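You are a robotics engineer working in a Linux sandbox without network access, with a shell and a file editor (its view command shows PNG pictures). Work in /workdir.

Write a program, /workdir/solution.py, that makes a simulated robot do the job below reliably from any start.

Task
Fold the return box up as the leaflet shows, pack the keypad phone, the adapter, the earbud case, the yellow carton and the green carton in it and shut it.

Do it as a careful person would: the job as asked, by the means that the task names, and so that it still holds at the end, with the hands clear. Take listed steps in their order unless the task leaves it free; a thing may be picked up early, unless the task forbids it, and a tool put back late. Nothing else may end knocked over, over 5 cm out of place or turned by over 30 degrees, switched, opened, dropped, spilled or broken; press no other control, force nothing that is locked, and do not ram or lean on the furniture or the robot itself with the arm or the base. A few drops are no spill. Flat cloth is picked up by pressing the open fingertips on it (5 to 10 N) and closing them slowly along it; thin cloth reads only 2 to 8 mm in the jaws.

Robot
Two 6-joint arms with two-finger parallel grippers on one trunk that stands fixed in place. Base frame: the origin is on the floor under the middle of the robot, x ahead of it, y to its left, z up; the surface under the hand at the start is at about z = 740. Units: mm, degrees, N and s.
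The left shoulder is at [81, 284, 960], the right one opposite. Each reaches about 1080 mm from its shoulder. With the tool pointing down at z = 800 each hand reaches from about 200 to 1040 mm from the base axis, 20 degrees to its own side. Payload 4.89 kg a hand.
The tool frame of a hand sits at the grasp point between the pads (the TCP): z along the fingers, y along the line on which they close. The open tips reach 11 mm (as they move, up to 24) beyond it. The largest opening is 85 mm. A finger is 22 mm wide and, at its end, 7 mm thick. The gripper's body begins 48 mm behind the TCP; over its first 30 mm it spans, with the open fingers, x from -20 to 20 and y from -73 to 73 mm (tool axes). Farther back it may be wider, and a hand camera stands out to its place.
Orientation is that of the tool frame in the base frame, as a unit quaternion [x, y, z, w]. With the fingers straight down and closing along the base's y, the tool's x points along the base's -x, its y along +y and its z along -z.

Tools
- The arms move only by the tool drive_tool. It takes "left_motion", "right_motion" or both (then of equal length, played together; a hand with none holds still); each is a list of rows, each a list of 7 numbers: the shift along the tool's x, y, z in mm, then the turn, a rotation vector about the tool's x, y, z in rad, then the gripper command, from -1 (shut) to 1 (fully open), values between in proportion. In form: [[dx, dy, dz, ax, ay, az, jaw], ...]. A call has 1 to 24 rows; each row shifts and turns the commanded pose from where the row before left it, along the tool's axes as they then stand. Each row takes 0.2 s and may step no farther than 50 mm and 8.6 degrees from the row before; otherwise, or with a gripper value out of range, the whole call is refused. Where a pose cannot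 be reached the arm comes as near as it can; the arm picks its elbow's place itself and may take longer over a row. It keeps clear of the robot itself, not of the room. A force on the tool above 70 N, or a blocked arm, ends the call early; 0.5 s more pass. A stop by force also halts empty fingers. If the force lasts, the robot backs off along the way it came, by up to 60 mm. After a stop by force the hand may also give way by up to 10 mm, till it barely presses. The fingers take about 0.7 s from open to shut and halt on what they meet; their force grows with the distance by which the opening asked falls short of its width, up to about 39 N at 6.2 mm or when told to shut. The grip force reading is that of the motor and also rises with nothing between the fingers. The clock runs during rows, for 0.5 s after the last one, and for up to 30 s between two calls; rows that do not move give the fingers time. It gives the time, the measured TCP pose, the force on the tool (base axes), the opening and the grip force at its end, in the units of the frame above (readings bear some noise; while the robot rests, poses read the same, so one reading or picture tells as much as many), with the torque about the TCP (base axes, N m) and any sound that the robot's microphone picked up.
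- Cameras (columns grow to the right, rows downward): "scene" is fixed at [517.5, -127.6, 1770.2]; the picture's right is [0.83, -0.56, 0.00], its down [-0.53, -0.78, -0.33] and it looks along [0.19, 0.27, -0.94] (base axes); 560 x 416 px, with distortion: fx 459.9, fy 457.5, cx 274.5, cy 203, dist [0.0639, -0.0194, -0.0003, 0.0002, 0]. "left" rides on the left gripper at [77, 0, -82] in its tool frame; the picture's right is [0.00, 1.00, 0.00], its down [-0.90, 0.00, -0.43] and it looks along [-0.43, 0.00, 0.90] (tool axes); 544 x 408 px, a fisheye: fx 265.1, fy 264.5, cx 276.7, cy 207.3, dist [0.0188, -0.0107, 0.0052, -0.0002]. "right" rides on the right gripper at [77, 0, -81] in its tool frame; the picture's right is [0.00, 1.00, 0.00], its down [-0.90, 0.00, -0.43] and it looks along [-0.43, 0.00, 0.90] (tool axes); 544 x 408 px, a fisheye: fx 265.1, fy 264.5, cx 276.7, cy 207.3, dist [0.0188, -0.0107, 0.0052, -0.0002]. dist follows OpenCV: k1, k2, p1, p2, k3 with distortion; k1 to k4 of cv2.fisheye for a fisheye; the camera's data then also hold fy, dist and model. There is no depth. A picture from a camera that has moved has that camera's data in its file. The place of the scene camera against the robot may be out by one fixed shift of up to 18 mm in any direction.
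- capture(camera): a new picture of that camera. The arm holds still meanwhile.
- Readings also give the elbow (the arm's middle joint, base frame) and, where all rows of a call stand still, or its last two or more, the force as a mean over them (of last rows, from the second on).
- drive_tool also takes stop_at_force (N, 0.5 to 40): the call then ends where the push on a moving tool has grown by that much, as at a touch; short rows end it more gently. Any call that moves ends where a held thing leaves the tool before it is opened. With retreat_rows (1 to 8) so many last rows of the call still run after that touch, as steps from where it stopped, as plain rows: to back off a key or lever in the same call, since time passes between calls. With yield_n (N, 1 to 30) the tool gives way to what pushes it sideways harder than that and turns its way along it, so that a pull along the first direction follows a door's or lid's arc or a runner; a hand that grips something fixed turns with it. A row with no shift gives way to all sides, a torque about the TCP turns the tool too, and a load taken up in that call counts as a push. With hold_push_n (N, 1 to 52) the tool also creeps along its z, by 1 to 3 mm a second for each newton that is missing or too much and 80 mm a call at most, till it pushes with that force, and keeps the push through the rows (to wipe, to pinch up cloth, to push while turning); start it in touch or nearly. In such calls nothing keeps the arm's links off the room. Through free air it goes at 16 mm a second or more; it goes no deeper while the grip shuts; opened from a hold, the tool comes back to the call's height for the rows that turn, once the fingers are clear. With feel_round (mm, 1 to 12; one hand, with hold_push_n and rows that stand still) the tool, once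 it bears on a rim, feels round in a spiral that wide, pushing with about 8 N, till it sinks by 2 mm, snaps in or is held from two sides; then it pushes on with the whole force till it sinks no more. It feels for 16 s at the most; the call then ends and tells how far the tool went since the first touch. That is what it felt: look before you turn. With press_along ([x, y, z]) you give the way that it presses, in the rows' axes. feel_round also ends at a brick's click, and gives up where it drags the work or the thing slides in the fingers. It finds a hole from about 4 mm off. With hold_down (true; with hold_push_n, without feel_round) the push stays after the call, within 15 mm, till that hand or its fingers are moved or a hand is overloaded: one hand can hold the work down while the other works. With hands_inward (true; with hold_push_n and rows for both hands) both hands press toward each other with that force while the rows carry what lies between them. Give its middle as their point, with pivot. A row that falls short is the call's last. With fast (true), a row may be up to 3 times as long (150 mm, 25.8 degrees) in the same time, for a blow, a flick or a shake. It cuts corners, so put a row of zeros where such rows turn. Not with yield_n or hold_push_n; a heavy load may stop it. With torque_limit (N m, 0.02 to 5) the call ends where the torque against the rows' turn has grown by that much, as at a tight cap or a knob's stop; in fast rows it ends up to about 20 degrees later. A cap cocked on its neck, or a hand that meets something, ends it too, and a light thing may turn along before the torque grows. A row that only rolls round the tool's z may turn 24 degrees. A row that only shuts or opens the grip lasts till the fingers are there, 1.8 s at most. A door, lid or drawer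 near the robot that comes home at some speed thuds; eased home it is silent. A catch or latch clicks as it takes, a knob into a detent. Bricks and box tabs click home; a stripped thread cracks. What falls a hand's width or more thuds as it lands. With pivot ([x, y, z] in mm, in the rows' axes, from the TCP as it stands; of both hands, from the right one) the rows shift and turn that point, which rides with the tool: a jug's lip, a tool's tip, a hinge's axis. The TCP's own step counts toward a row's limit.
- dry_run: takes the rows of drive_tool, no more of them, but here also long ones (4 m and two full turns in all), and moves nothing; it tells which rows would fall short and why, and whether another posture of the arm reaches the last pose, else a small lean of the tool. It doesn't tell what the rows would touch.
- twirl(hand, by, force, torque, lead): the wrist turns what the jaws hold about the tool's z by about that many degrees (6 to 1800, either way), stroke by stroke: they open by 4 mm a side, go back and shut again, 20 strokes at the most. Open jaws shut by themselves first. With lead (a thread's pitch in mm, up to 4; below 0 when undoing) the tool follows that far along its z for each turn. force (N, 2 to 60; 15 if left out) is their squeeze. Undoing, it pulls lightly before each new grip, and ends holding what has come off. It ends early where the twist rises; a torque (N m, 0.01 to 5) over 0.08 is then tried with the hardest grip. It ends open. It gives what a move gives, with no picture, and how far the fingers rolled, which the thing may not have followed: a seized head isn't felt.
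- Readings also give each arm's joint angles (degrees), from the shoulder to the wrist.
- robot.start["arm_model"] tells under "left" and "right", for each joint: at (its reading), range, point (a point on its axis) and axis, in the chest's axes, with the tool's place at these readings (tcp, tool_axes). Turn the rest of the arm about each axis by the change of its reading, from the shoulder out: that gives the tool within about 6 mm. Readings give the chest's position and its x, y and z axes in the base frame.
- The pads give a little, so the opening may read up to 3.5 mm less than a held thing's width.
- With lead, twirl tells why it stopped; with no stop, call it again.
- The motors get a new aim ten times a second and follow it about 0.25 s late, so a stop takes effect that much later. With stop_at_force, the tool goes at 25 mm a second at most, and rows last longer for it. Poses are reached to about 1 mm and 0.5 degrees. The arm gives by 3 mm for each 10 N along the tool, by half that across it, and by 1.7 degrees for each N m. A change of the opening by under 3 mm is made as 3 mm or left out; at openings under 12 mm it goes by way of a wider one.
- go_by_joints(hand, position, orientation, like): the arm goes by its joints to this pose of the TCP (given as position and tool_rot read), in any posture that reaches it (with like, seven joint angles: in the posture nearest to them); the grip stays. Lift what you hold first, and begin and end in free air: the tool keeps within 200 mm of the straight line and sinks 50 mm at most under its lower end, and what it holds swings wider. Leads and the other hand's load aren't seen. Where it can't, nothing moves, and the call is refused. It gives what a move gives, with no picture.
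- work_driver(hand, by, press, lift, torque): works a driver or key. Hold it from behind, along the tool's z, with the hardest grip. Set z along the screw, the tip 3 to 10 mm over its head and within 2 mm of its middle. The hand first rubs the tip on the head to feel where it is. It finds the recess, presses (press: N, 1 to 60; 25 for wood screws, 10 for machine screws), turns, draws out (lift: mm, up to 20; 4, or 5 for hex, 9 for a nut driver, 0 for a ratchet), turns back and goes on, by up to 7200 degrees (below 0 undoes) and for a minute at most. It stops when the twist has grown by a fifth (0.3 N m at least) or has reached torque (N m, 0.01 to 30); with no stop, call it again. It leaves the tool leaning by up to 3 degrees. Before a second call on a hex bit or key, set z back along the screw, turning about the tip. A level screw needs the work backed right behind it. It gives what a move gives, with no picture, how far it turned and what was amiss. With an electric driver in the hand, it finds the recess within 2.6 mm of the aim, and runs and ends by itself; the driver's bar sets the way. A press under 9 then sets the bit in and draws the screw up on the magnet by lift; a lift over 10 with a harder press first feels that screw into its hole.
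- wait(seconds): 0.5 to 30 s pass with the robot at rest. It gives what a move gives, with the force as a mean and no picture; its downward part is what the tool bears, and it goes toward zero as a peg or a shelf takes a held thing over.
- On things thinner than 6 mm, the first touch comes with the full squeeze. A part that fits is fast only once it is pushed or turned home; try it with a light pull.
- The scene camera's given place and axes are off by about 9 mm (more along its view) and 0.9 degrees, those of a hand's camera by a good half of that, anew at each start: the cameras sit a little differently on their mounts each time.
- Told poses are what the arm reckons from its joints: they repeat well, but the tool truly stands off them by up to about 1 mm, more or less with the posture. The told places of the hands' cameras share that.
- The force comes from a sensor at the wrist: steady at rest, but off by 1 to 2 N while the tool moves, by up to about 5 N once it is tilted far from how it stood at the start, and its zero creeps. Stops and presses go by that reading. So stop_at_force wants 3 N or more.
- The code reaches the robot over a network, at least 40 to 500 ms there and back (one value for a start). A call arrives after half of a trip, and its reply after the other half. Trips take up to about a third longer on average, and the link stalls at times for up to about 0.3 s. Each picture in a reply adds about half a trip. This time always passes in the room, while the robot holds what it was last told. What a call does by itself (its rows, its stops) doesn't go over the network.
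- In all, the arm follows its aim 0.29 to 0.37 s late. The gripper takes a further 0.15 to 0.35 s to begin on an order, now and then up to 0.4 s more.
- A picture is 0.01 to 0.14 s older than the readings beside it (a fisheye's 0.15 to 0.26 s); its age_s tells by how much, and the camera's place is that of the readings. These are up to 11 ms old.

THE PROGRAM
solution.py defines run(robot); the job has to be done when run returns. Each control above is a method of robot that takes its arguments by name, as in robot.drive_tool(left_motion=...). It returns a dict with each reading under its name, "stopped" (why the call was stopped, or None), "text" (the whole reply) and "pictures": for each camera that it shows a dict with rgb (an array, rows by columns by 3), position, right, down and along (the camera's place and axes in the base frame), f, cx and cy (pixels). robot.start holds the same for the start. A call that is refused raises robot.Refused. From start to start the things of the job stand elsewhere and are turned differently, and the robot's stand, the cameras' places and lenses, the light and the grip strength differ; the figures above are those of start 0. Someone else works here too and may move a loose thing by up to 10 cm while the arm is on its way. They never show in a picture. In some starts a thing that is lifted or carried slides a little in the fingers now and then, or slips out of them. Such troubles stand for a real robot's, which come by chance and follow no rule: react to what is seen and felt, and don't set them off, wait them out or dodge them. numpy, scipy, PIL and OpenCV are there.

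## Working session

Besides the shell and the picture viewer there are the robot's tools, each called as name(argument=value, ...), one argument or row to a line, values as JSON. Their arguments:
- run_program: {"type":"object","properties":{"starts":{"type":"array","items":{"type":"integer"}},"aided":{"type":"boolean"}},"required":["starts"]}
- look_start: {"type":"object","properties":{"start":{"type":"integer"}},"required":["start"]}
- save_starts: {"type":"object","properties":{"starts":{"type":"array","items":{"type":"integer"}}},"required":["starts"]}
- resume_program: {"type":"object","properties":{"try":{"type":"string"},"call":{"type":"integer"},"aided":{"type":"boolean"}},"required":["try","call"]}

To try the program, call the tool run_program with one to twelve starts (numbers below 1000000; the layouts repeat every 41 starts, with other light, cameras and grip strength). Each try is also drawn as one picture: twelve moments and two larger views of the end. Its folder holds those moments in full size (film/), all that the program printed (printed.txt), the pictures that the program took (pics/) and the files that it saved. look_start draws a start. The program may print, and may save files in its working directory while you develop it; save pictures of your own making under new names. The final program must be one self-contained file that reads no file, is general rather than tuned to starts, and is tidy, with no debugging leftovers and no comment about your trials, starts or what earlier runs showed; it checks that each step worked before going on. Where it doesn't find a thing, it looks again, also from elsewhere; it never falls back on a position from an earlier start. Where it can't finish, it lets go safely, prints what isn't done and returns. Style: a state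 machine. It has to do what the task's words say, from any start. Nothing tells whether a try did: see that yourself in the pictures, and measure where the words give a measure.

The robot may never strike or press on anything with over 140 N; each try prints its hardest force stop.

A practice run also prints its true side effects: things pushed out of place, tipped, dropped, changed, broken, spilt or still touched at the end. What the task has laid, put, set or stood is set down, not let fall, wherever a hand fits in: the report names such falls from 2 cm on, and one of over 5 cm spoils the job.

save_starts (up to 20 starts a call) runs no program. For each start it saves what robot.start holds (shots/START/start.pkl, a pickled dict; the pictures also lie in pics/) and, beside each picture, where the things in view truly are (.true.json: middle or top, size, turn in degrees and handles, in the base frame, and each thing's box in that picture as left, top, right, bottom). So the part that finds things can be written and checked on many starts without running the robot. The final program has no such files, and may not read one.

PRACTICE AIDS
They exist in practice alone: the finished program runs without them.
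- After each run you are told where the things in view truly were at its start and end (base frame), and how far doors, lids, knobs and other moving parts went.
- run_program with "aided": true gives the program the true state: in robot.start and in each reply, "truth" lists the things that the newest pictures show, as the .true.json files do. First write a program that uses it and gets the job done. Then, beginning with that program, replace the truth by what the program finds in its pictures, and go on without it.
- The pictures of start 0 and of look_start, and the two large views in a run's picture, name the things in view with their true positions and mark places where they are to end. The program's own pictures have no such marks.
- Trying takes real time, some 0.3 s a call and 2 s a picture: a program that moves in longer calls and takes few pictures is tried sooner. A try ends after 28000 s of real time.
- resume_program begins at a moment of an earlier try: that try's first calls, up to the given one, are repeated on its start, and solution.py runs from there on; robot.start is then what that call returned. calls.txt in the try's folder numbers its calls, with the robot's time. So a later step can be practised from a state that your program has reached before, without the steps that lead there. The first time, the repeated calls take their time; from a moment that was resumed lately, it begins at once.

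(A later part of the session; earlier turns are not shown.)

View /workdir/v/a.png

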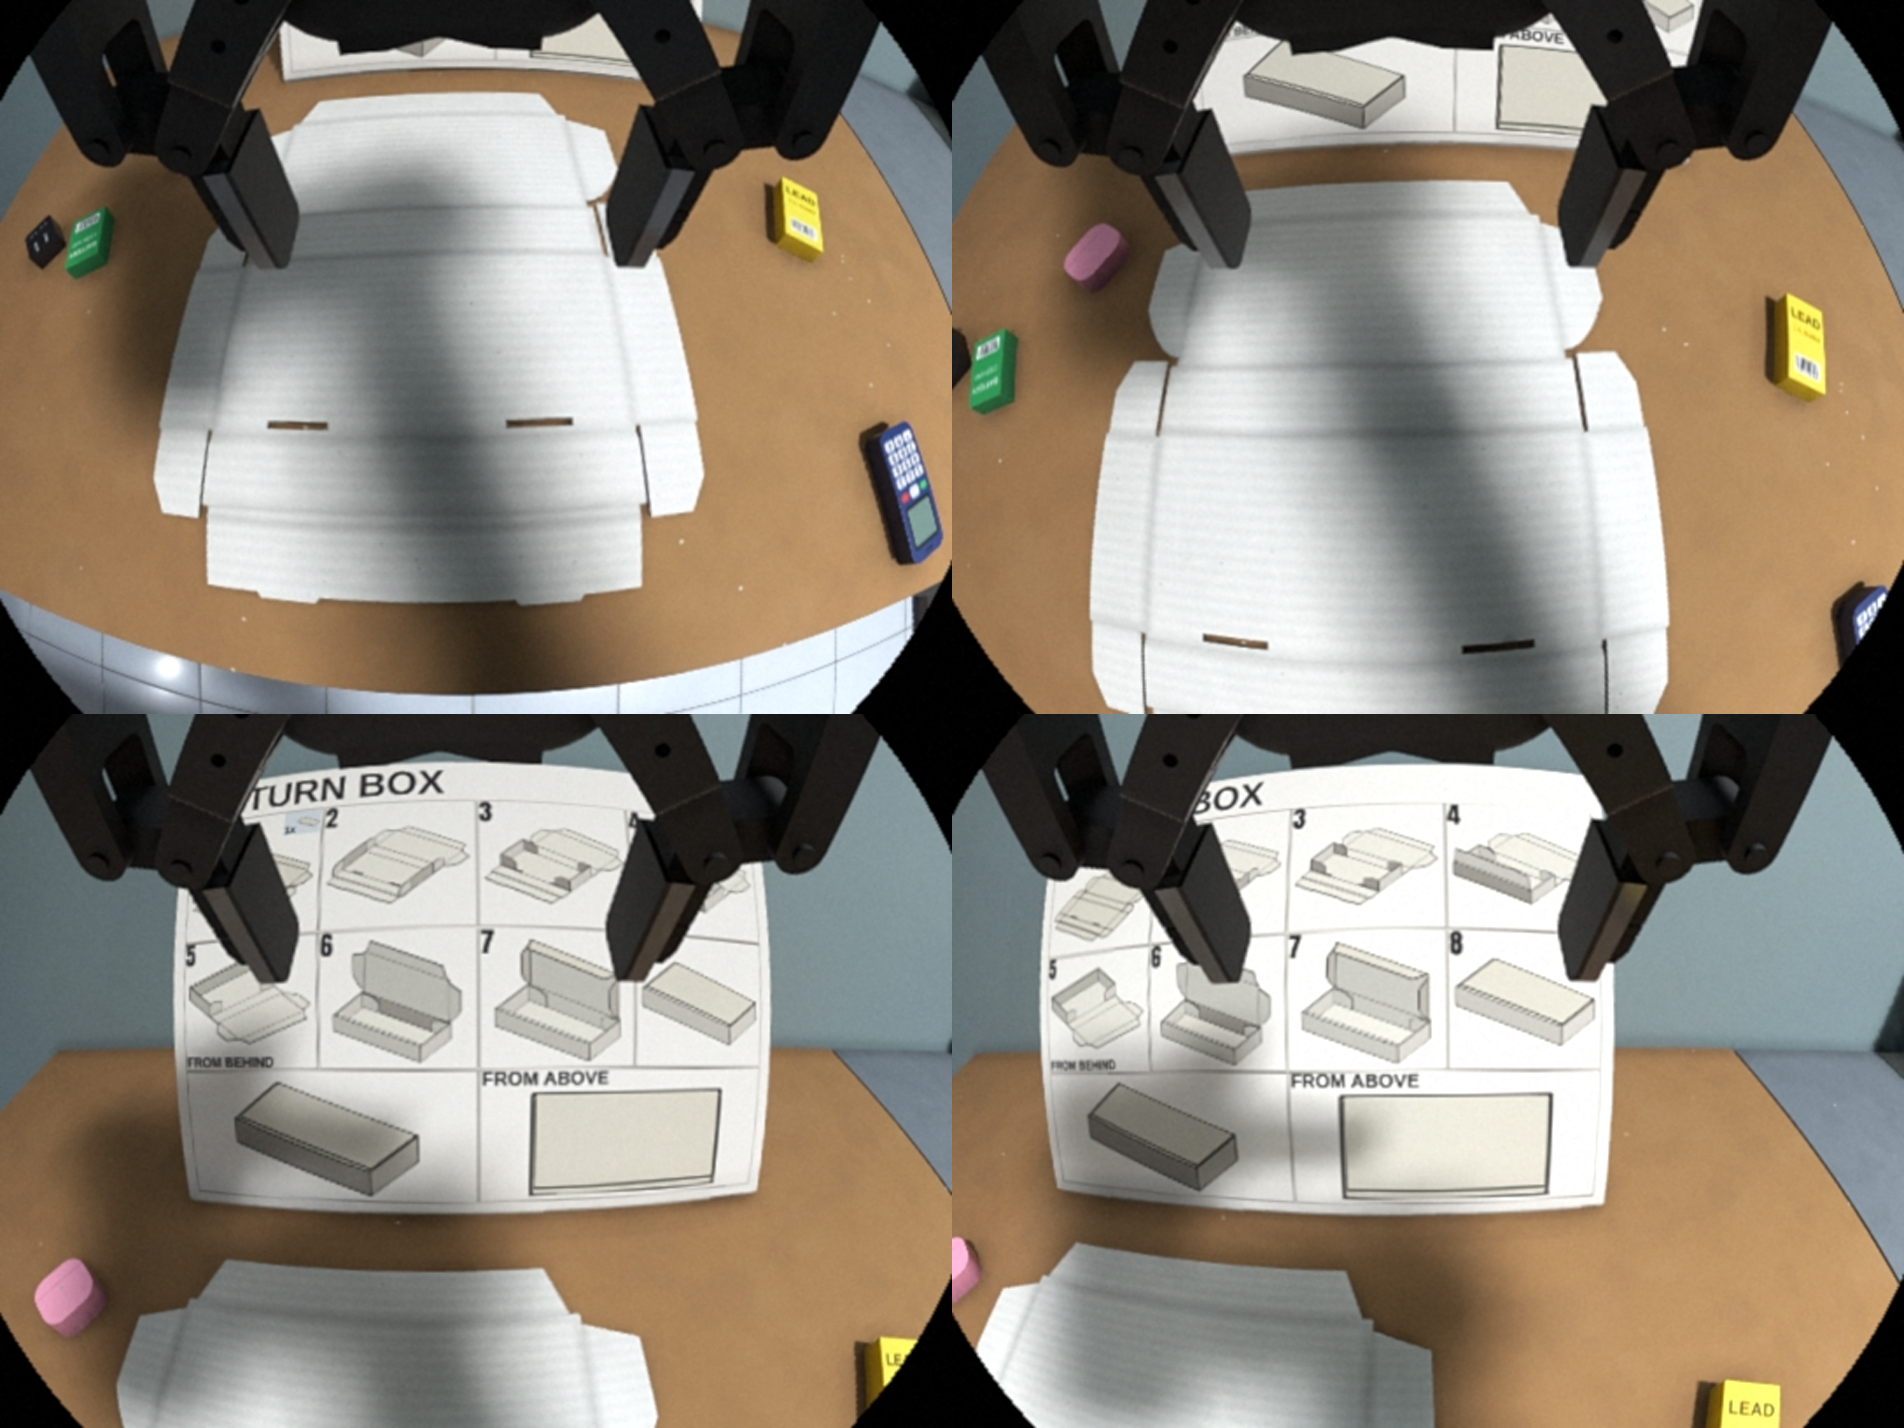

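```bash
cd /workdir; cat > lib0.py <<'E'
import numpy as np, time
from scipy.spatial.transform import Rotation as Rot
np.set_printoptions(precision=1,suppress=True,linewidth=200)
H=('left','right')
def frame(z,y):
    z=np.array(z,float); z/=np.linalg.norm(z); y=np.array(y,float); y-=z*(y@z); y/=np.linalg.norm(y)
    return Rot.from_matrix(np.c_[np.cross(y,z),y,z])
class Bot:
    def __init__(s,robot):
        s.r=robot; s.last=robot.start; s.cmd={}; s.jaw={}; s.T={}
        for h in H:
            s.sync(h); s.jaw[h]=float(np.clip(s.last[h+'_gripper_width']/42.5-1,-1,1))
            if s.jaw[h]<-.95: s.jaw[h]=-1
            if s.jaw[h]>.95: s.jaw[h]=1
        s.note(s.last)
    def meas(s,h): return np.array(s.last[h+'_position'],float),Rot.from_quat(s.last[h+'_tool_rot'])
    def sync(s,h): s.cmd[h]=s.meas(h)
    def note(s,r):
        s.last=r; s.seen=[]
        for t in r.get('truth') or []: s.T[t['name'].replace('return box ','')]=t; s.seen.append(t['name'].replace('return box ',''))
    def angles(s):
        ab=lambda n:''.join(w[0] for w in n.split()).upper()
        b=s.T.get('return box')
        return ' '.join(f"{ab(n)}={t['now']:.0f}" for n,t in sorted(s.T.items()) if 'now' in t and n in s.seen)+(f" box {b['centre']} {b['yaw']} {b['tilt']}" if b and 'return box' in s.seen else '')
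    def boxframe(s):
        b=s.T['return box']; s.Rb=Rot.from_euler('z',b['yaw'],degrees=True); s.pb=np.array(b['centre'][:2]+[740.])
    def W(s,p): return s.pb+s.Rb.apply(p)
    def B(s,p): return s.Rb.inv().apply(np.array(p)-s.pb)
    def log(s,tag=''):
        r=s.last; o=f"[{r['clock']:.1f}] {tag}"
        for h in H:
            p=np.array(r[h+'_position']); f=np.array(r[h+'_wrist_force'])
            if hasattr(s,'pb'): p=s.B(p); f=s.Rb.inv().apply(f)
            o+=f" {h[0]}:{p} F{f} w{r[h+'_gripper_width']:.0f}"
        ex=[l for l in r['text'].split('\n') if not l.startswith(('clock','left_','right_','chest','left joints','right joints','truth'))]
        print(o,s.angles(),r['stopped'] or '',' | '.join(ex)[:400])
    def go(s,tag='',step=45,ang=8,hold=0,**kw):
        """left/right: list of (p,R[,jaw]) waypoints; equal number when both"""
        W={h:kw.pop(h) for h in H if h in kw}
        W={h:(w if isinstance(w,list) else [w]) for h,w in W.items()}
        rows={h:[] for h in W}; cur={h:s.cmd[h] for h in W}
        for i in range(len(next(iter(W.values())))):
            n=1
            for h in W:
                p,R=W[h][i][:2]; p0,R0=cur[h]
                n=max(n,int(np.ceil(np.linalg.norm(p-p0)/step)),int(np.ceil(np.degrees((R0.inv()*R).magnitude())/ang)))
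            for h in W:
                p,R=W[h][i][:2]; p0,R0=cur[h]; p=np.array(p,float)
                if len(W[h][i])>2: s.jaw[h]=W[h][i][2]
                rv=(R0.inv()*R).as_rotvec()
                for k in range(n):
                    Ri=R0*Rot.from_rotvec(rv*k/n)
                    rows[h].append([float(v) for v in list(Ri.inv().apply((p-p0)/n))+list(rv/n)+[s.jaw[h]]])
                cur[h]=(p,R)
        for h in W: rows[h]+=[[0.]*6+[s.jaw[h]]]*hold
        N=len(next(iter(rows.values())))
        for a in range(0,N,24):
            r=s.r.drive_tool(**{h+'_motion':rows[h][a:a+24] for h in W},**kw); s.note(r)
            if r['stopped']: break
        for h in W:
            if r['stopped'] or 'hold_push_n' in kw or 'out of reach' in r['text']: s.sync(h)
            else: s.cmd[h]=cur[h]
        s.log(tag); return r
    def cap(s,c):
        r=s.r.capture(camera=c); s.note(r) if 'clock' in r and 'left_position' in r else None; s.log('cap '+c); return r
    def P(s,p,z=(0,0,-1),y=(-1,0,0),jaw=None,tip=(0,0,0)):
        R=s.Rb*frame(z,y); q=s.W(p)-R.apply(tip)
        return (q,R) if jaw is None else (q,R,jaw)
E
cat > e1.py <<'E'
def run(robot):
    b=Bot(robot); b.boxframe(); P=b.P
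    b.go('above',left=P((-50,0,150),z=(.4,0,-1),y=(0,1,0),jaw=0.5),right=P((190,0,150),jaw=-1))
    b.cap('scene')
    b.go('near',left=P((-50,0,35),z=(.4,0,-1),y=(0,1,0)),right=P((180,0,35)))
    b.go('touchR',right=P((180,0,10)),stop_at_force=4)
    b.go('zero',right=b.cmd['right'])
    b.go('zero',right=b.cmd['right'])
    p,R=b.cmd['right']
    b.go('down2',right=(p-[0,0,2],R))
    b.go('zero',right=b.cmd['right'])
    b.go('zero',right=b.cmd['right'])
    b.go('up2',right=(p,R))
    b.go('up2',right=(p+[0,0,1],R))
    b.go('up2',right=(p+[0,0,2],R))
    b.go('touchL',left=P((-50,0,10),z=(.4,0,-1),y=(0,1,0)),stop_at_force=4)
    b.go('hold',left=b.cmd['left'],hold=3,hold_push_n=20,hold_down=True,press_along=[float(v) for v in b.cmd['left'][1].inv().apply([0,0,-1])])
    z=b.B(p)[2]+0.8
    b.go('lvl',right=P((180,0,z)))
    b.go('edge',right=P((160,0,z)),stop_at_force=4,step=2)
    b.cap('right'); b.cap('left')
    x=b.B(b.meas('right')[0])[0]
    L=41
    for a in (5,10,20,30,45,60):
        t=np.radians(a)
        b.go(f'arc{a}',right=P((x-0.5-L*(1-np.cos(t)),0,z+L*np.sin(t))),step=3)
        if a in (20,60): b.cap('right')
    b.go('back',right=P((190,0,z+40)))
    b.cap('right')
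E
cat lib0.py e1.py > solution.py
```

```text
(no output)
```

run_program(
  starts=[21],
  aided=true,
)

```text
start 21: the program ran to its end; ended at 39 s after 28 calls; force stops 0; side effects: return box is still touched; picture: runs/006_start21/film.png
truly, at the start (base frame, mm): return box middle [745.0, 44.0, 741.0], turned -89.0 degrees; keypad phone middle [623.0, -291.0, 748.0], turned 102.0 degrees; return box inside top [747.0, 44.0, 743.0], turned -89.0 degrees; adapter middle [846.0, 409.0, 749.0], turned 136.0 degrees; earbud case middle [931.0, 258.0, 749.0], turned -31.0 degrees; yellow carton middle [855.0, -261.0, 749.0], turned -113.0 degrees; green carton middle [836.0, 336.0, 748.0], turned 110.0 degrees; return box right front ear middle [666.0, -99.0, 741.0], turned to 0.0 degrees (shut 90.0, open 0.0); return box right side middle [748.0, -98.0, 741.0], turned to 0.0 degrees (shut 90.0, open 0.0); return box right back ear middle [829.0, -96.0, 741.0], turned to 0.0 degrees (shut 90.0, open 0.0); return box inner wall middle [617.0, 42.0, 741.0], turned to -0.0 degrees (shut 90.0, open 0.0); return box wall top middle [640.0, 42.0, 741.0], turned to -0.0 degrees (shut 90.0, open 0.0); return box front wall middle [664.0, 43.0, 741.0], turned to -0.0 degrees (shut 90.0, open 0.0)
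truly, at the end (base frame, mm): return box middle [745.0, 44.0, 741.0], turned -89.0 degrees; keypad phone middle [623.0, -291.0, 748.0], turned 102.0 degrees; return box inside top [747.0, 44.0, 743.0], turned -89.0 degrees; adapter middle [846.0, 409.0, 749.0], turned 136.0 degrees; earbud case middle [931.0, 258.0, 749.0], turned -31.0 degrees; yellow carton middle [855.0, -261.0, 749.0], turned -113.0 degrees; green carton middle [836.0, 336.0, 748.0], turned 110.0 degrees; return box right side middle [748.0, -98.0, 741.0], turned to 0.0 degrees (shut 90.0, open 0.0); return box left side middle [742.0, 187.0, 741.0], turned to 0.0 degrees (shut 90.0, open 0.0); return box back wall middle [827.0, 46.0, 741.0], turned to 0.0 degrees (shut 90.0, open 0.0); return box front wall middle [664.0, 43.0, 741.0], turned to 0.0 degrees (shut 90.0, open 0.0); return box right back ear middle [829.0, -96.0, 742.0], turned to 0.1 degrees (shut 90.0, open 0.0); return box right front ear middle [666.0, -99.0, 742.0], turned to 0.0 degrees (shut 90.0, open 0.0); return box wall top middle [640.0, 42.0, 742.0], turned to -0.0 degrees (shut 90.0, open 0.0); return box left back ear middle [823.0, 188.0, 741.0], turned to 0.0 degrees (shut 90.0, open 0.0); return box left front ear middle [659.0, 185.0, 742.0], turned to 0.0 degrees (shut 90.0, open 0.0)
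truly, parts that move: return box right front ear turns from 90 (shut) to 0 (open) degrees: 0 at the start, 0 to 0 on the way, 0 at the end; return box right side turns from 90 (shut) to 0 (open) degrees: 0 at the start, 0 to 0 on the way, 0 at the end; return box right back ear turns from 90 (shut) to 0 (open) degrees: 0 at the start, 0 to 0.1 on the way, 0.1 at the end; return box inner wall turns from 90 (shut) to 0 (open) degrees: -0 at the start, -0 to -0 on the way, -0 at the end; return box wall top turns from 90 (shut) to 0 (open) degrees: -0 at the start, -0 to -0 on the way, -0 at the end; return box front wall turns from 90 (shut) to 0 (open) degrees: -0 at the start, -0 to -0 on the way, 0 at the end; return box left side turns from 90 (shut) to 0 (open) degrees: 0 at the start, 0 to 0 on the way, 0 at the end; return box back wall turns from 90 (shut) to 0 (open) degrees: -0 at the start, -0 to -0 on the way, 0 at the end
nded pose now lies on the row's line, as far along as the tool got
[26.5] cap left l:[-49.4   0.4  22.8] F[-0.1 -1.  19.5] w66 r:[165.8  -0.3  26.6] F[-1.3  0.2  2.1] w0 BW=0 FW=0 LBE=0 LFE=0 LS=0 RBE=0 RFE=0 RS=-0 WT=-0 box [745.0, 44.0, 741.0] -89.0 0 stopped in row 10 (right hand): the force on the tool changed by as much as was asked; the commanded pose now lies on the row's line, as far along as the tool got stopped in row 10 (right hand): the force on the tool changed by as much as was asked; the commanded pose now lies on the row's line, as far along as the tool got
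[28.4] arc5 l:[-49.4   0.5  22.8] F[ 0.3 -1.3 19.7] w66 r:[165.5  -0.5  26.8] F[-0.  -0.1  0.1] w0 BW=0 FW=0 IW=-0 LBE=0 LFE=0 LS=0 RBE=0 RFE=0 RS=0 WT=-0 box [745.0, 44.0, 741.0] -89.0 0  
[29.7] arc10 l:[-49.4   0.5  22.8] F[ 0.7 -1.4 19.7] w66 r:[165.5  -0.4  30.1] F[-0.1  0.3  0.1] w0 BW=0 FW=0 IW=-0 LBE=0 LFE=0 LS=0 RBE=0 RFE=0 RS=0 WT=-0 box [745.0, 44.0, 741.0] -89.0 0  
[31.2] arc20 l:[-49.4   0.5  22.8] F[ 0.2 -1.4 20.1] w66 r:[163.4  -0.3  37.9] F[-0.4  0.1 -0.1] w0 BW=0 FW=0 IW=-0 LBE=0 LFE=0 LS=0 RBE=0 RFE=0 RS=0 WT=-0 box [745.0, 44.0, 741.0] -89.0 0  
[31.2] cap right l:[-49.4   0.5  22.8] F[ 0.2 -1.4 20.1] w66 r:[163.4  -0.3  37.9] F[-0.4  0.1 -0.1] w0 BW=0 FW=0 IW=-0 LBE=0 LFE=0 LS=0 RBE=0 RFE=0 RS=0 WT=-0 box [745.0, 44.0, 741.0] -89.0 0  
[33.1] arc30 l:[-49.4   0.5  22.8] F[ 0.5 -1.4 19.6] w66 r:[160.7  -0.3  43.8] F[-0.4  0.1 -0.1] w0 BW=0 FW=0 IW=-0 LBE=0 LFE=0 LS=0 RBE=0 RFE=0 RS=0 WT=-0 box [745.0, 44.0, 741.0] -89.0 0  
[34.8] arc45 l:[-49.4   0.5  22.8] F[ 0.4 -1.3 19.3] w66 r:[153.9  -0.3  52.5] F[-0.4  0.   0.1] w0 BW=0 FW=0 IW=-0 LBE=0 LFE=0 LS=0 RBE=0 RFE=0 RS=0 WT=-0 box [745.0, 44.0, 741.0] -89.0 0  
[36.5] arc60 l:[-49.4   0.5  22.8] F[ 0.2 -1.1 19.5] w66 r:[145.4   0.2  59. ] F[-0.3 -0.3  0.3] w0 BW=0 FW=0 IW=-0 LBE=0 LFE=0 LS=0 RBE=0 RFE=0 RS=0 WT=-0 box [745.0, 44.0, 741.0] -89.0 0  
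[36.5] cap right l:[-49.4   0.5  22.8] F[ 0.2 -1.1 19.5] w66 r:[145.4   0.2  59. ] F[-0.3 -0.3  0.3] w0 BW=0 FW=0 IW=-0 LBE=0 LFE=0 LS=0 RBE=0 RFE=0 RS=0 WT=-0 box [745.0, 44.0, 741.0] -89.0 0  
[38.2] back l:[-49.4   0.5  22.8] F[-0.1 -1.5 20. ] w66 r:[190.2   0.3  62.9] F[-0.4 -0.2  0.3] w0 BW=0 FW=0 IW=-0 LBE=0 LFE=0 LS=0 RBE=0 RFE=0 RS=0 WT=-0 box [745.0, 44.0, 741.0] -89.0 0  
[38.2] cap right l:[-49.4   0.5  22.8] F[-0.1 -1.5 20. ] w66 r:[190.2   0.3  62.9] F[-0.4 -0.2  0.3] w0 BW=0 FW=0 IW=-0 LBE=0 LFE=0 LS=0 RBE=0 RFE=0 RS=0 WT=-0 box [745.0, 44.0, 741.0] -89.0 0
```

```bash
cd /workdir; d=$(ls -d runs/* | tail -1); echo $d; cat $d/printed.txt
```

```text
runs/006_start21
[4.9] above l:[-50.5  -0.1 150.1] F[-0.1  0.6 -1.2] w64 r:[190.4   0.1 150.6] F[-0.3 -0.1 -0.3] w0 BW=-0 FW=-0 LBE=0 LFE=0 LS=0 RBE=0 RFE=0 RS=0 WT=-0 box [745.0, 44.0, 741.0] -89.0 0  
[4.9] cap scene l:[-50.5  -0.1 150.1] F[-0.1  0.6 -1.2] w64 r:[190.4   0.1 150.6] F[-0.3 -0.1 -0.3] w0 BW=-0 FW=-0 LBE=0 LFE=0 LS=0 RBE=0 RFE=0 RS=0 WT=-0 box [745.0, 44.0, 741.0] -89.0 0  
[7.7] near l:[-49.6  -0.1  35.4] F[ 0.1  0.8 -0.8] w64 r:[179.9   0.3  36.3] F[-0.4  0.3  0. ] w0 BW=-0 FW=-0 LBE=0 LFE=0 LS=0 RBE=0 RFE=0 RS=0 WT=-0 box [745.0, 44.0, 741.0] -89.0 0  
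[9.4] touchR l:[-49.6  -0.2  35.3] F[ 0.1  1.1 -1. ] w64 r:[180.    0.1  24. ] F[-0.7 -0.4  1.6] w0 BW=-0 FW=-0 LBE=0 LFE=0 LS=0 RBE=0 RFE=0 RS=0 WT=-0 box [745.0, 44.0, 741.0] -89.0 0 stopped in row 1 (right hand): the force on the tool changed by as much as was asked; the commanded pose now lies on the row's line, as far along as the tool got stopped in row 1 (right hand): the force on the tool changed by as much as was asked; the commanded pose now lies on the row's line, as far along as the tool got
[10.6] zero l:[-49.6  -0.1  35.3] F[ 0.5  1.  -0.9] w64 r:[180.    0.1  24. ] F[-0.6  0.4  0.5] w0 BW=-0 FW=-0 LBE=0 LFE=0 LS=0 RBE=0 RFE=0 RS=0 WT=-0 box [745.0, 44.0, 741.0] -89.0 0  
[11.7] zero l:[-49.6  -0.1  35.3] F[ 0.3  1.2 -0.8] w64 r:[180.    0.1  24. ] F[-0.5 -0.1  0.6] w0 BW=-0 FW=-0 LBE=0 LFE=0 LS=0 RBE=0 RFE=0 RS=0 WT=-0 box [745.0, 44.0, 741.0] -89.0 0  
[12.8] down2 l:[-49.6  -0.2  35.4] F[ 0.1  1.1 -0.9] w64 r:[180.    0.1  24. ] F[-0.1 -1.2  4.4] w0 BW=-0 FW=-0 LBE=0 LFE=0 LS=0 RBE=0 RFE=0 RS=0 WT=-0 box [745.0, 44.0, 741.0] -89.0 0  
[13.9] zero l:[-49.6  -0.2  35.4] F[ 0.1  1.  -0.9] w64 r:[180.    0.1  24. ] F[-0.2 -1.1  4.1] w0 BW=-0 FW=-0 LBE=0 LFE=0 LS=0 RBE=0 RFE=0 RS=0 WT=-0 box [745.0, 44.0, 741.0] -89.0 0  
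[15.1] zero l:[-49.6  -0.2  35.4] F[ 0.3  1.4 -1. ] w64 r:[180.    0.1  24. ] F[-0.3 -1.1  4.9] w0 BW=-0 FW=-0 LBE=0 LFE=0 LS=0 RBE=0 RFE=0 RS=0 WT=-0 box [745.0, 44.0, 741.0] -89.0 0  
[16.2] up2 l:[-49.6  -0.2  35.3] F[ 0.2  0.8 -0.6] w64 r:[180.    0.1  24. ] F[-0.6  0.1  1. ] w0 BW=-0 FW=-0 LBE=0 LFE=0 LS=0 RBE=0 RFE=0 RS=0 WT=-0 box [745.0, 44.0, 741.0] -89.0 0  
[17.3] up2 l:[-49.6  -0.1  35.3] F[ 0.1  0.9 -0.8] w64 r:[179.8   0.1  25.1] F[-0.6  0.   0. ] w0 BW=-0 FW=-0 LBE=0 LFE=0 LS=0 RBE=0 RFE=0 RS=0 WT=-0 box [745.0, 44.0, 741.0] -89.0 0  
[18.4] up2 l:[-49.6  -0.1  35.3] F[ 0.5  0.9 -0.9] w64 r:[180.1   0.1  26. ] F[-0.4  0.2 -0.1] w0 BW=-0 FW=-0 LBE=0 LFE=0 LS=0 RBE=0 RFE=0 RS=0 WT=-0 box [745.0, 44.0, 741.0] -89.0 0  
[20.1] touchL l:[-49.6   0.1  23.6] F[-0.3  0.6  0.6] w64 r:[180.1   0.1  26. ] F[-0.4  0.3  0.4] w0 BW=0 FW=0 LBE=0 LFE=0 LS=0 RBE=0 RFE=-0 RS=0 WT=-0 box [745.0, 44.0, 741.0] -89.0 0 stopped in row 1 (left hand): the force on the tool changed by as much as was asked; the commanded pose now lies on the row's line, as far along as the tool got stopped in row 1 (left hand): the force on the tool changed by as much as was asked; the commanded pose now lies on the row's line, as far along as the tool got
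[22.5] hold l:[-49.4   0.5  22.8] F[ 0.1 -1.6 19.8] w66 r:[180.1  -0.3  26.4] F[-0.4  0.1  0. ] w0 BW=0 FW=0 LBE=0 LFE=0 LS=0 RBE=0 RFE=-0 RS=0 WT=-0 box [745.0, 44.0, 741.0] -89.0 0  
[23.6] lvl l:[-49.4   0.5  22.8] F[ 0.1 -1.5 19.6] w66 r:[180.1  -0.4  25.8] F[-0.5  0.1 -0.4] w0 BW=0 FW=0 LBE=0 LFE=0 LS=0 RBE=0 RFE=-0 RS=0 WT=-0 box [745.0, 44.0, 741.0] -89.0 0  
[26.5] edge l:[-49.4   0.4  22.8] F[-0.1 -1.  19.5] w66 r:[165.8  -0.3  26.6] F[-1.3  0.2  2.1] w0 BW=0 FW=0 LBE=0 LFE=0 LS=0 RBE=0 RFE=0 RS=-0 WT=-0 box [745.0, 44.0, 741.0] -89.0 0 stopped in row 10 (right hand): the force on the tool changed by as much as was asked; the commanded pose now lies on the row's line, as far along as the tool got stopped in row 10 (right hand): the force on the tool changed by as much as was asked; the commanded pose now lies on the row's line, as far along as the tool got
[26.5] cap right l:[-49.4   0.4  22.8] F[-0.1 -1.  19.5] w66 r:[165.8  -0.3  26.6] F[-1.3  0.2  2.1] w0 BW=0 FW=0 LBE=0 LFE=0 LS=0 RBE=0 RFE=0 RS=-0 WT=-0 box [745.0, 44.0, 741.0] -89.0 0 stopped in row 10 (right hand): the force on the tool changed by as much as was asked; the commanded pose now lies on the row's line, as far along as the tool got stopped in row 10 (right hand): the force on the tool changed by as much as was asked; the commanded pose now lies on the row's line, as far along as the tool got
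[26.5] cap left l:[-49.4   0.4  22.8] F[-0.1 -1.  19.5] w66 r:[165.8  -0.3  26.6] F[-1.3  0.2  2.1] w0 BW=0 FW=0 LBE=0 LFE=0 LS=0 RBE=0 RFE=0 RS=-0 WT=-0 box [745.0, 44.0, 741.0] -89.0 0 stopped in row 10 (right hand): the force on the tool changed by as much as was asked; the commanded pose now lies on the row's line, as far along as the tool got stopped in row 10 (right hand): the force on the tool changed by as much as was asked; the commanded pose now lies on the row's line, as far along as the tool got
[28.4] arc5 l:[-49.4   0.5  22.8] F[ 0.3 -1.3 19.7] w66 r:[165.5  -0.5  26.8] F[-0.  -0.1  0.1] w0 BW=0 FW=0 IW=-0 LBE=0 LFE=0 LS=0 RBE=0 RFE=0 RS=0 WT=-0 box [745.0, 44.0, 741.0] -89.0 0  
[29.7] arc10 l:[-49.4   0.5  22.8] F[ 0.7 -1.4 19.7] w66 r:[165.5  -0.4  30.1] F[-0.1  0.3  0.1] w0 BW=0 FW=0 IW=-0 LBE=0 LFE=0 LS=0 RBE=0 RFE=0 RS=0 WT=-0 box [745.0, 44.0, 741.0] -89.0 0  
[31.2] arc20 l:[-49.4   0.5  22.8] F[ 0.2 -1.4 20.1] w66 r:[163.4  -0.3  37.9] F[-0.4  0.1 -0.1] w0 BW=0 FW=0 IW=-0 LBE=0 LFE=0 LS=0 RBE=0 RFE=0 RS=0 WT=-0 box [745.0, 44.0, 741.0] -89.0 0  
[31.2] cap right l:[-49.4   0.5  22.8] F[ 0.2 -1.4 20.1] w66 r:[163.4  -0.3  37.9] F[-0.4  0.1 -0.1] w0 BW=0 FW=0 IW=-0 LBE=0 LFE=0 LS=0 RBE=0 RFE=0 RS=0 WT=-0 box [745.0, 44.0, 741.0] -89.0 0  
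[33.1] arc30 l:[-49.4   0.5  22.8] F[ 0.5 -1.4 19.6] w66 r:[160.7  -0.3  43.8] F[-0.4  0.1 -0.1] w0 BW=0 FW=0 IW=-0 LBE=0 LFE=0 LS=0 RBE=0 RFE=0 RS=0 WT=-0 box [745.0, 44.0, 741.0] -89.0 0  
[34.8] arc45 l:[-49.4   0.5  22.8] F[ 0.4 -1.3 19.3] w66 r:[153.9  -0.3  52.5] F[-0.4  0.   0.1] w0 BW=0 FW=0 IW=-0 LBE=0 LFE=0 LS=0 RBE=0 RFE=0 RS=0 WT=-0 box [745.0, 44.0, 741.0] -89.0 0  
[36.5] arc60 l:[-49.4   0.5  22.8] F[ 0.2 -1.1 19.5] w66 r:[145.4   0.2  59. ] F[-0.3 -0.3  0.3] w0 BW=0 FW=0 IW=-0 LBE=0 LFE=0 LS=0 RBE=0 RFE=0 RS=0 WT=-0 box [745.0, 44.0, 741.0] -89.0 0  
[36.5] cap right l:[-49.4   0.5  22.8] F[ 0.2 -1.1 19.5] w66 r:[145.4   0.2  59. ] F[-0.3 -0.3  0.3] w0 BW=0 FW=0 IW=-0 LBE=0 LFE=0 LS=0 RBE=0 RFE=0 RS=0 WT=-0 box [745.0, 44.0, 741.0] -89.0 0  
[38.2] back l:[-49.4   0.5  22.8] F[-0.1 -1.5 20. ] w66 r:[190.2   0.3  62.9] F[-0.4 -0.2  0.3] w0 BW=0 FW=0 IW=-0 LBE=0 LFE=0 LS=0 RBE=0 RFE=0 RS=0 WT=-0 box [745.0, 44.0, 741.0] -89.0 0  
[38.2] cap right l:[-49.4   0.5  22.8] F[-0.1 -1.5 20. ] w66 r:[190.2   0.3  62.9] F[-0.4 -0.2  0.3] w0 BW=0 FW=0 IW=-0 LBE=0 LFE=0 LS=0 RBE=0 RFE=0 RS=0 WT=-0 box [745.0, 44.0, 741.0] -89.0 0  
```

```bash
cd /workdir; cat > mont.py <<'E'
import cv2,numpy as np,sys,glob,os
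# mont.py [rundir|last] pattern... ; montage of pics
a=sys.argv[1:]
d=a[0] if a and a[0].startswith('runs') else sorted(glob.glob('runs/*'))[-1]
a=[x for x in a if not x.startswith('runs')]
sc=1.0; cols=3
for x in list(a):
    if x.startswith('x'): sc=float(x[1:]); a.remove(x)
    elif x.startswith('c') and x[1:].isdigit(): cols=int(x[1:]); a.remove(x)
fs=[]
for p in (a or ['*']):
    if p=='film': fs+=sorted(glob.glob(d+'/film/*.png'))
    else: fs+=[f for f in sorted(glob.glob(f'{d}/pics/{p}*.png')) if p!='*' or '/000_' not in f]
ims=[]
for f in fs:
    im=cv2.imread(f)
    if 'left' in f or 'right' in f: im=cv2.rotate(im,cv2.ROTATE_180)
    im=cv2.resize(im,(int(544*sc),int(408*sc)),interpolation=cv2.INTER_CUBIC if sc>1 else cv2.INTER_AREA)
    cv2.putText(im,os.path.basename(f)[:-4],(5,18),0,.6,(0,255,255),2); ims.append(im)
while len(ims)%cols: ims.append(np.zeros_like(ims[0]))
cv2.imwrite('v/a.png',np.vstack([np.hstack(ims[i:i+cols]) for i in range(0,len(ims),cols)]))
print(d,len(fs))
E
python3 mont.py x1.1
```

```text
runs/006_start21 6
```

View /workdir/v/a.png

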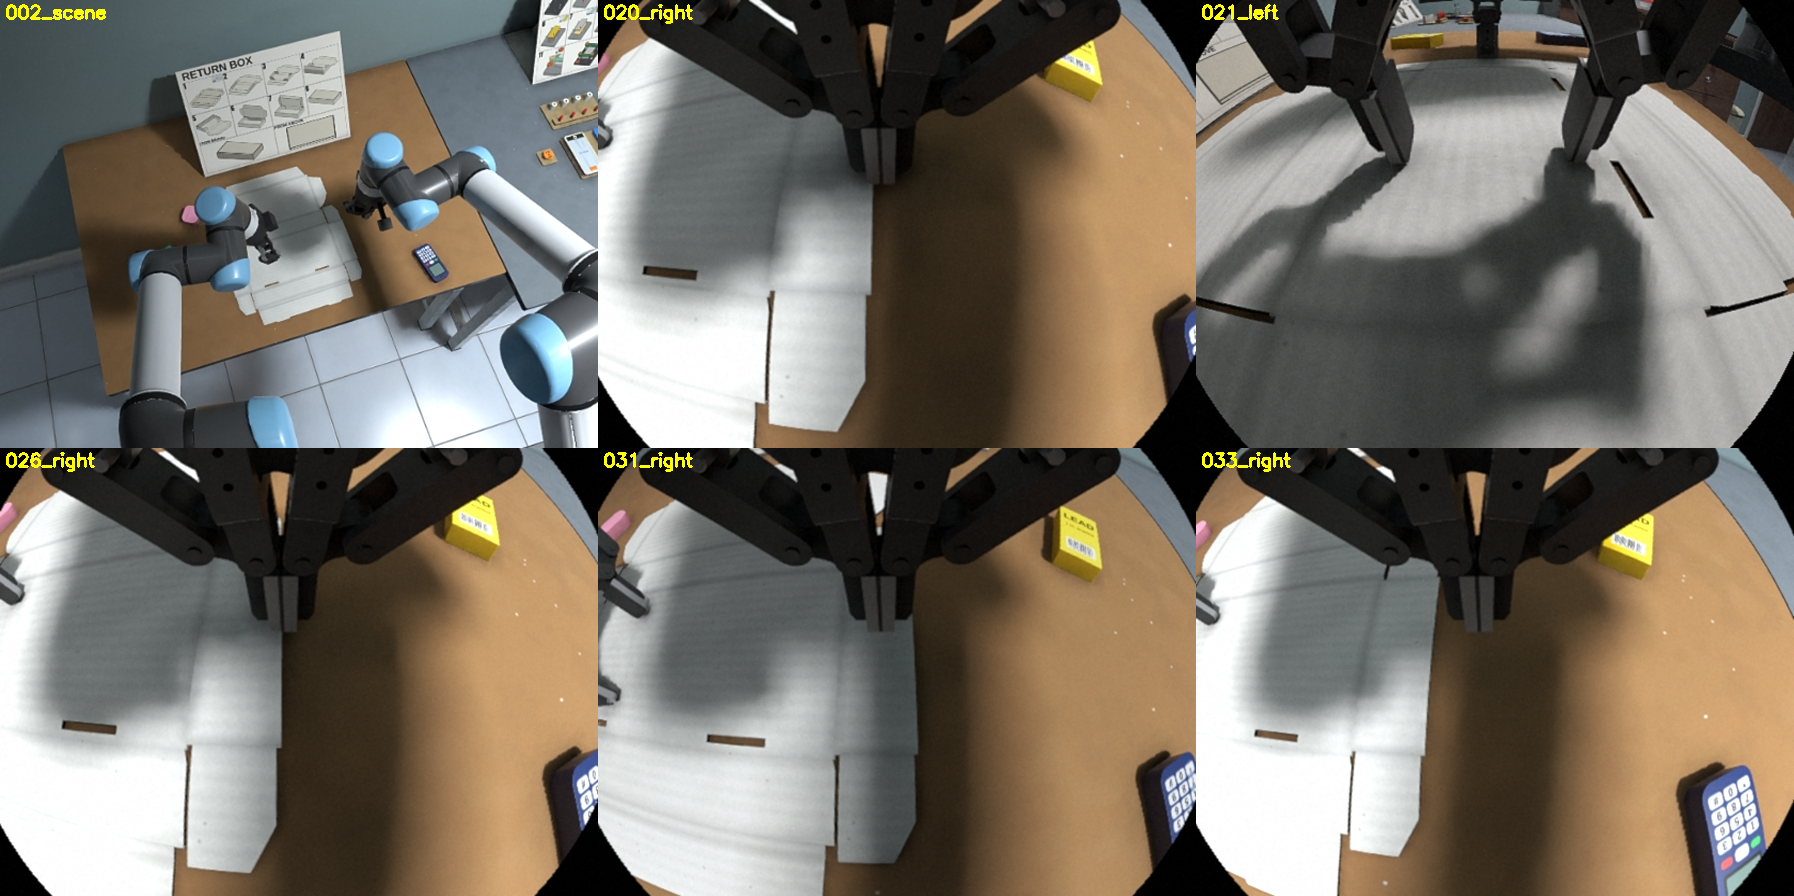

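```bash
cd /workdir; python3 - <<'E'
s=open('lib0.py').read()
s=s.replace("""        ex=[l for l in""","""        ex=[l[:70] for l in""").replace("r['stopped'] or '',' | '","' | '")
s=s.replace("""            if r['stopped'] or 'hold_push_n' in kw or 'out of reach' in r['text']: s.sync(h)
""","""            if r['stopped'] and "on the row's line" in r['stopped'] and len(W[h])==1 and np.linalg.norm(cur[h][0]-s.cmd[h][0])>.1:
                p0=s.cmd[h][0]; d=cur[h][0]-p0; t=(s.meas(h)[0]-p0)@d/(d@d)
                s.cmd[h]=(p0+t*d,s.cmd[h][1]*Rot.from_rotvec(t*(s.cmd[h][1].inv()*cur[h][1]).as_rotvec()))
            elif r['stopped'] or 'hold_push_n' in kw or 'out of reach' in r['text']: s.sync(h)
""")
s=s.replace("s.log('cap '+c); return r","print('   cap',c,s.angles()); return r")
s+='''
    def rel(s,h,d): return (s.cmd[h][0]+s.Rb.apply(d),s.cmd[h][1])
    def along(s,h,d): return [float(v) for v in s.cmd[h][1].inv().apply(s.Rb.apply(np.array(d,float)/np.linalg.norm(d)))]
def tipz(w): return 24-(56.95-np.sqrt(57.15**2-(w/2-4.9)**2))*0.96
'''
open('lib0.py','w').write(s)
E
cat > e1.py <<'E'
def run(robot):
    b=Bot(robot); b.boxframe(); P=b.P
    b.go('above',left=P((-50,0,150),z=(.4,0,-1),y=(0,1,0),jaw=0.5),right=P((190,0,150),jaw=-1))
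    b.cap('scene')
    b.go('near',left=P((-50,0,35),z=(.4,0,-1),y=(0,1,0)),right=P((180,0,35)))
    b.go('touchL',left=P((-50,0,10),z=(.4,0,-1),y=(0,1,0)),stop_at_force=4)
    b.go('hold',left=b.cmd['left'],hold=3,hold_push_n=20,hold_down=True,press_along=b.along('left',[0,0,-1]))
    def trial(name,z,y,jaw,tip):
        print('=====',name)
        Q=lambda x,h:P((x,0,h),z=z,y=y,jaw=jaw,tip=tip)
        b.go('up',right=b.rel('right',[0,0,40])); b.sync('right')
        b.go('pre',right=Q(170,50)); b.go('pre',right=Q(170,8))
        b.go('touch',right=Q(170,-8),stop_at_force=3)
        b.go('dn',right=b.rel('right',[0,0,-.7]))
        for i in range(6):
            b.go('in',right=b.rel('right',[-2,0,0]))
            if b.Rb.inv().apply(b.last['right_wrist_force'])[0]>7: break
        b.cap('right')
        L=41; last=0
        for a in (3,6,10,20,30):
            t=np.radians(a); t0=np.radians(last); last=a
            b.go(f'arc{a}',right=b.rel('right',[L*(np.cos(t)-np.cos(t0)),0,L*(np.sin(t)-np.sin(t0))]),step=3)
        b.cap('right')
        b.go('back',right=b.rel('right',[20,0,0]))
    t=np.radians(10)
    trial('pad',(-np.sin(t),0,-np.cos(t)),(-1,0,0),1,(0,-42.5,11))
    trial('side',(0,0,-1),(0,-1,0),-1,(-11,0,24))
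    trial('back',(0,0,-1),(-1,0,0),-1,(0,7,24))
E
cat lib0.py e1.py > solution.py
cat > last.sh <<'E'
d=$(ls -d /workdir/runs/* | tail -1); echo $d; cat $d/printed.txt | cut -c1-${1:-260}
E
```

```text
(no output)
```

run_program(
  starts=[21],
  aided=true,
)

```text
start 21: the program ran to its end; ended at 80 s after 60 calls; force stops 0; side effects: return box is still touched; picture: runs/007_start21/film.png
truly, at the start (base frame, mm): return box middle [745.0, 44.0, 741.0], turned -89.0 degrees; keypad phone middle [623.0, -291.0, 748.0], turned 102.0 degrees; return box inside top [747.0, 44.0, 743.0], turned -89.0 degrees; adapter middle [846.0, 409.0, 749.0], turned 136.0 degrees; earbud case middle [931.0, 258.0, 749.0], turned -31.0 degrees; yellow carton middle [855.0, -261.0, 749.0], turned -113.0 degrees; green carton middle [836.0, 336.0, 748.0], turned 110.0 degrees; return box right front ear middle [666.0, -99.0, 741.0], turned to 0.0 degrees (shut 90.0, open 0.0); return box right side middle [748.0, -98.0, 741.0], turned to 0.0 degrees (shut 90.0, open 0.0); return box right back ear middle [829.0, -96.0, 741.0], turned to 0.0 degrees (shut 90.0, open 0.0); return box inner wall middle [617.0, 42.0, 741.0], turned to -0.0 degrees (shut 90.0, open 0.0); return box wall top middle [640.0, 42.0, 741.0], turned to -0.0 degrees (shut 90.0, open 0.0); return box front wall middle [664.0, 43.0, 741.0], turned to -0.0 degrees (shut 90.0, open 0.0)
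truly, at the end (base frame, mm): return box middle [746.0, 45.0, 741.0], turned -89.0 degrees; keypad phone middle [623.0, -291.0, 748.0], turned 102.0 degrees; return box inside top [747.0, 45.0, 743.0], turned -89.0 degrees; adapter middle [846.0, 409.0, 749.0], turned 136.0 degrees; earbud case middle [931.0, 258.0, 749.0], turned -31.0 degrees; yellow carton middle [855.0, -261.0, 749.0], turned -113.0 degrees; green carton middle [836.0, 336.0, 748.0], turned 110.0 degrees; return box right side middle [749.0, -96.0, 746.0], turned to 13.7 degrees (shut 90.0, open 0.0); return box left side middle [742.0, 187.0, 741.0], turned to 0.1 degrees (shut 90.0, open 0.0); return box back wall middle [827.0, 47.0, 741.0], turned to 0.1 degrees (shut 90.0, open 0.0); return box front wall middle [664.0, 43.0, 742.0], turned to 0.0 degrees (shut 90.0, open 0.0); return box right front ear middle [666.0, -98.0, 746.0], turned to -0.0 degrees (shut 90.0, open 0.0); return box right back ear middle [829.0, -94.0, 746.0], turned to 0.0 degrees (shut 90.0, open 0.0); return box wall top middle [641.0, 43.0, 742.0], turned to -0.0 degrees (shut 90.0, open 0.0); return box left back ear middle [823.0, 189.0, 742.0], turned to 0.1 degrees (shut 90.0, open 0.0); return box left front ear middle [660.0, 185.0, 742.0], turned to 0.0 degrees (shut 90.0, open 0.0)
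truly, parts that move: return box right front ear turns from 90 (shut) to 0 (open) degrees: 0 at the start, 0 to 0 on the way, -0 at the end; return box right side turns from 90 (shut) to 0 (open) degrees: 0 at the start, 0 to 35.7 on the way, 13.7 at the end; return box right back ear turns from 90 (shut) to 0 (open) degrees: 0 at the start, 0 to 0 on the way, 0 at the end; return box inner wall turns from 90 (shut) to 0 (open) degrees: -0 at the start, -0 to -0 on the way, -0 at the end; return box wall top turns from 90 (shut) to 0 (open) degrees: -0 at the start, -0 to -0 on the way, -0 at the end; return box front wall turns from 90 (shut) to 0 (open) degrees: -0 at the start, -0 to -0 on the way, 0 at the end; return box left side turns from 90 (shut) to 0 (open) degrees: 0 at the start, 0 to 0.1 on the way, 0.1 at the end; return box back wall turns from 90 (shut) to 0 (open) degrees: -0 at the start, -0 to 0.1 on the way, 0.1 at the end
.0, 45.0, 741.0] -89.0 0 
[65.3] touch l:[-50.    0.4  22.5] F[-1.4 -1.6 20. ] w66 r:[177.1  -0.1  23.9] F[-0.3  0.3  0.9] w0 BW=0 FW=0 LBE=0 LFE=0 LS=0 RBE=0 RFE=-0 RS=14 WT=-0 box [746.0, 45.0, 741.0] -89.0 0 stopped in row 1 (right hand): the force on the tool changed by as muc
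[66.4] dn l:[-50.    0.5  22.5] F[-1.4 -1.1 19.6] w66 r:[177.4   0.4  23.9] F[-0.5 -0.2  1.2] w0 BW=0 FW=0 LBE=0 LFE=0 LS=0 RBE=0 RFE=-0 RS=14 WT=-0 box [746.0, 45.0, 741.0] -89.0 0 
[67.6] in l:[-50.    0.5  22.5] F[-1.3 -1.2 19.9] w66 r:[175.5   0.5  24.1] F[1.2 0.4 1.3] w0 BW=0 FW=0 LBE=0 LFE=0 LS=0 RBE=0 RFE=-0 RS=14 WT=-0 box [746.0, 45.0, 741.0] -89.0 0 
[68.7] in l:[-50.    0.5  22.5] F[-1.2 -1.3 19.6] w66 r:[173.   -0.   23.8] F[ 1.1 -0.2  2. ] w0 BW=0 FW=0 LBE=0 LFE=0 LS=0 RBE=0 RFE=-0 RS=14 WT=-0 box [746.0, 45.0, 741.0] -89.0 0 
[69.8] in l:[-50.    0.5  22.5] F[-1.4 -1.  19.8] w66 r:[172.8  -0.   23.8] F[ 5.4 -1.5  2.6] w0 BW=0 FW=0 LBE=0 LFE=0 LS=0 RBE=0 RFE=-0 RS=14 WT=-0 box [746.0, 45.0, 741.0] -89.0 0 
[70.9] in l:[-50.    0.5  22.5] F[-1.7 -1.1 19.6] w66 r:[172.6  -0.   23.9] F[10.7 -0.8  2.9] w0 BW=0 FW=0 LBE=0 LFE=0 LS=0 RBE=0 RFE=-0 RS=14 WT=-0 box [746.0, 45.0, 741.0] -89.0 0 
   cap right BW=0 FW=0 LBE=0 LFE=0 LS=0 RBE=0 RFE=-0 RS=14 WT=-0 box [746.0, 45.0, 741.0] -89.0 0
[72.5] arc3 l:[-50.1   0.5  22.5] F[-1.8 -1.2 19.7] w66 r:[172.3  -0.   25.6] F[10.2 -0.4  1.9] w0 BW=0 FW=0 LBE=0 LFE=0 LS=0 RBE=0 RFE=-0 RS=16 WT=-0 box [746.0, 45.0, 741.0] -89.0 0 
[73.7] arc6 l:[-50.2   0.5  22.5] F[-1.9 -1.3 19.5] w66 r:[171.6   0.2  27.3] F[9.7 0.  1.4] w0 BW=0 FW=0 LBE=0 LFE=0 LS=0 RBE=0 RFE=-0 RS=18 WT=-0 box [746.0, 45.0, 741.0] -89.0 0 
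[74.9] arc10 l:[-50.2   0.5  22.5] F[-1.7 -1.3 19.4] w66 r:[170.9   0.1  30. ] F[ 6.8 -0.7  0.6] w0 BW=0 FW=0 LBE=0 LFE=0 LS=0 RBE=0 RFE=-0 RS=22 WT=-0 box [746.0, 45.0, 741.0] -89.0 0 
[76.4] arc20 l:[-50.2   0.5  22.5] F[-1.9 -1.5 19.9] w66 r:[168.2  -0.1  35.6] F[ 4.2  0.3 -0.9] w0 BW=0 FW=0 LBE=0 LFE=0 LS=0 RBE=0 RFE=-0 RS=30 WT=-0 box [746.0, 45.0, 741.0] -89.0 0 
[77.9] arc30 l:[-50.2   0.5  22.5] F[-1.8 -1.2 19.6] w66 r:[163.5  -0.2  43.8] F[ 0.2 -0.1 -0.5] w0 BW=0 FW=0 LBE=0 LFE=0 LS=0 RBE=0 RFE=-0 RS=14 WT=-0 box [746.0, 45.0, 741.0] -89.0 0 
   cap right BW=0 FW=0 LBE=0 LFE=0 LS=0 RBE=0 RFE=-0 RS=14 WT=-0 box [746.0, 45.0, 741.0] -89.0 0
[79.4] back l:[-50.2   0.5  22.5] F[-1.7 -1.5 19.9] w66 r:[183.3   0.   43.6] F[-0.4  0.  -0.2] w0 BW=0 FW=0 LBE=0 LFE=0 LS=0 RBE=0 RFE=-0 RS=14 WT=-0 box [746.0, 45.0, 741.0] -89.0 0
```

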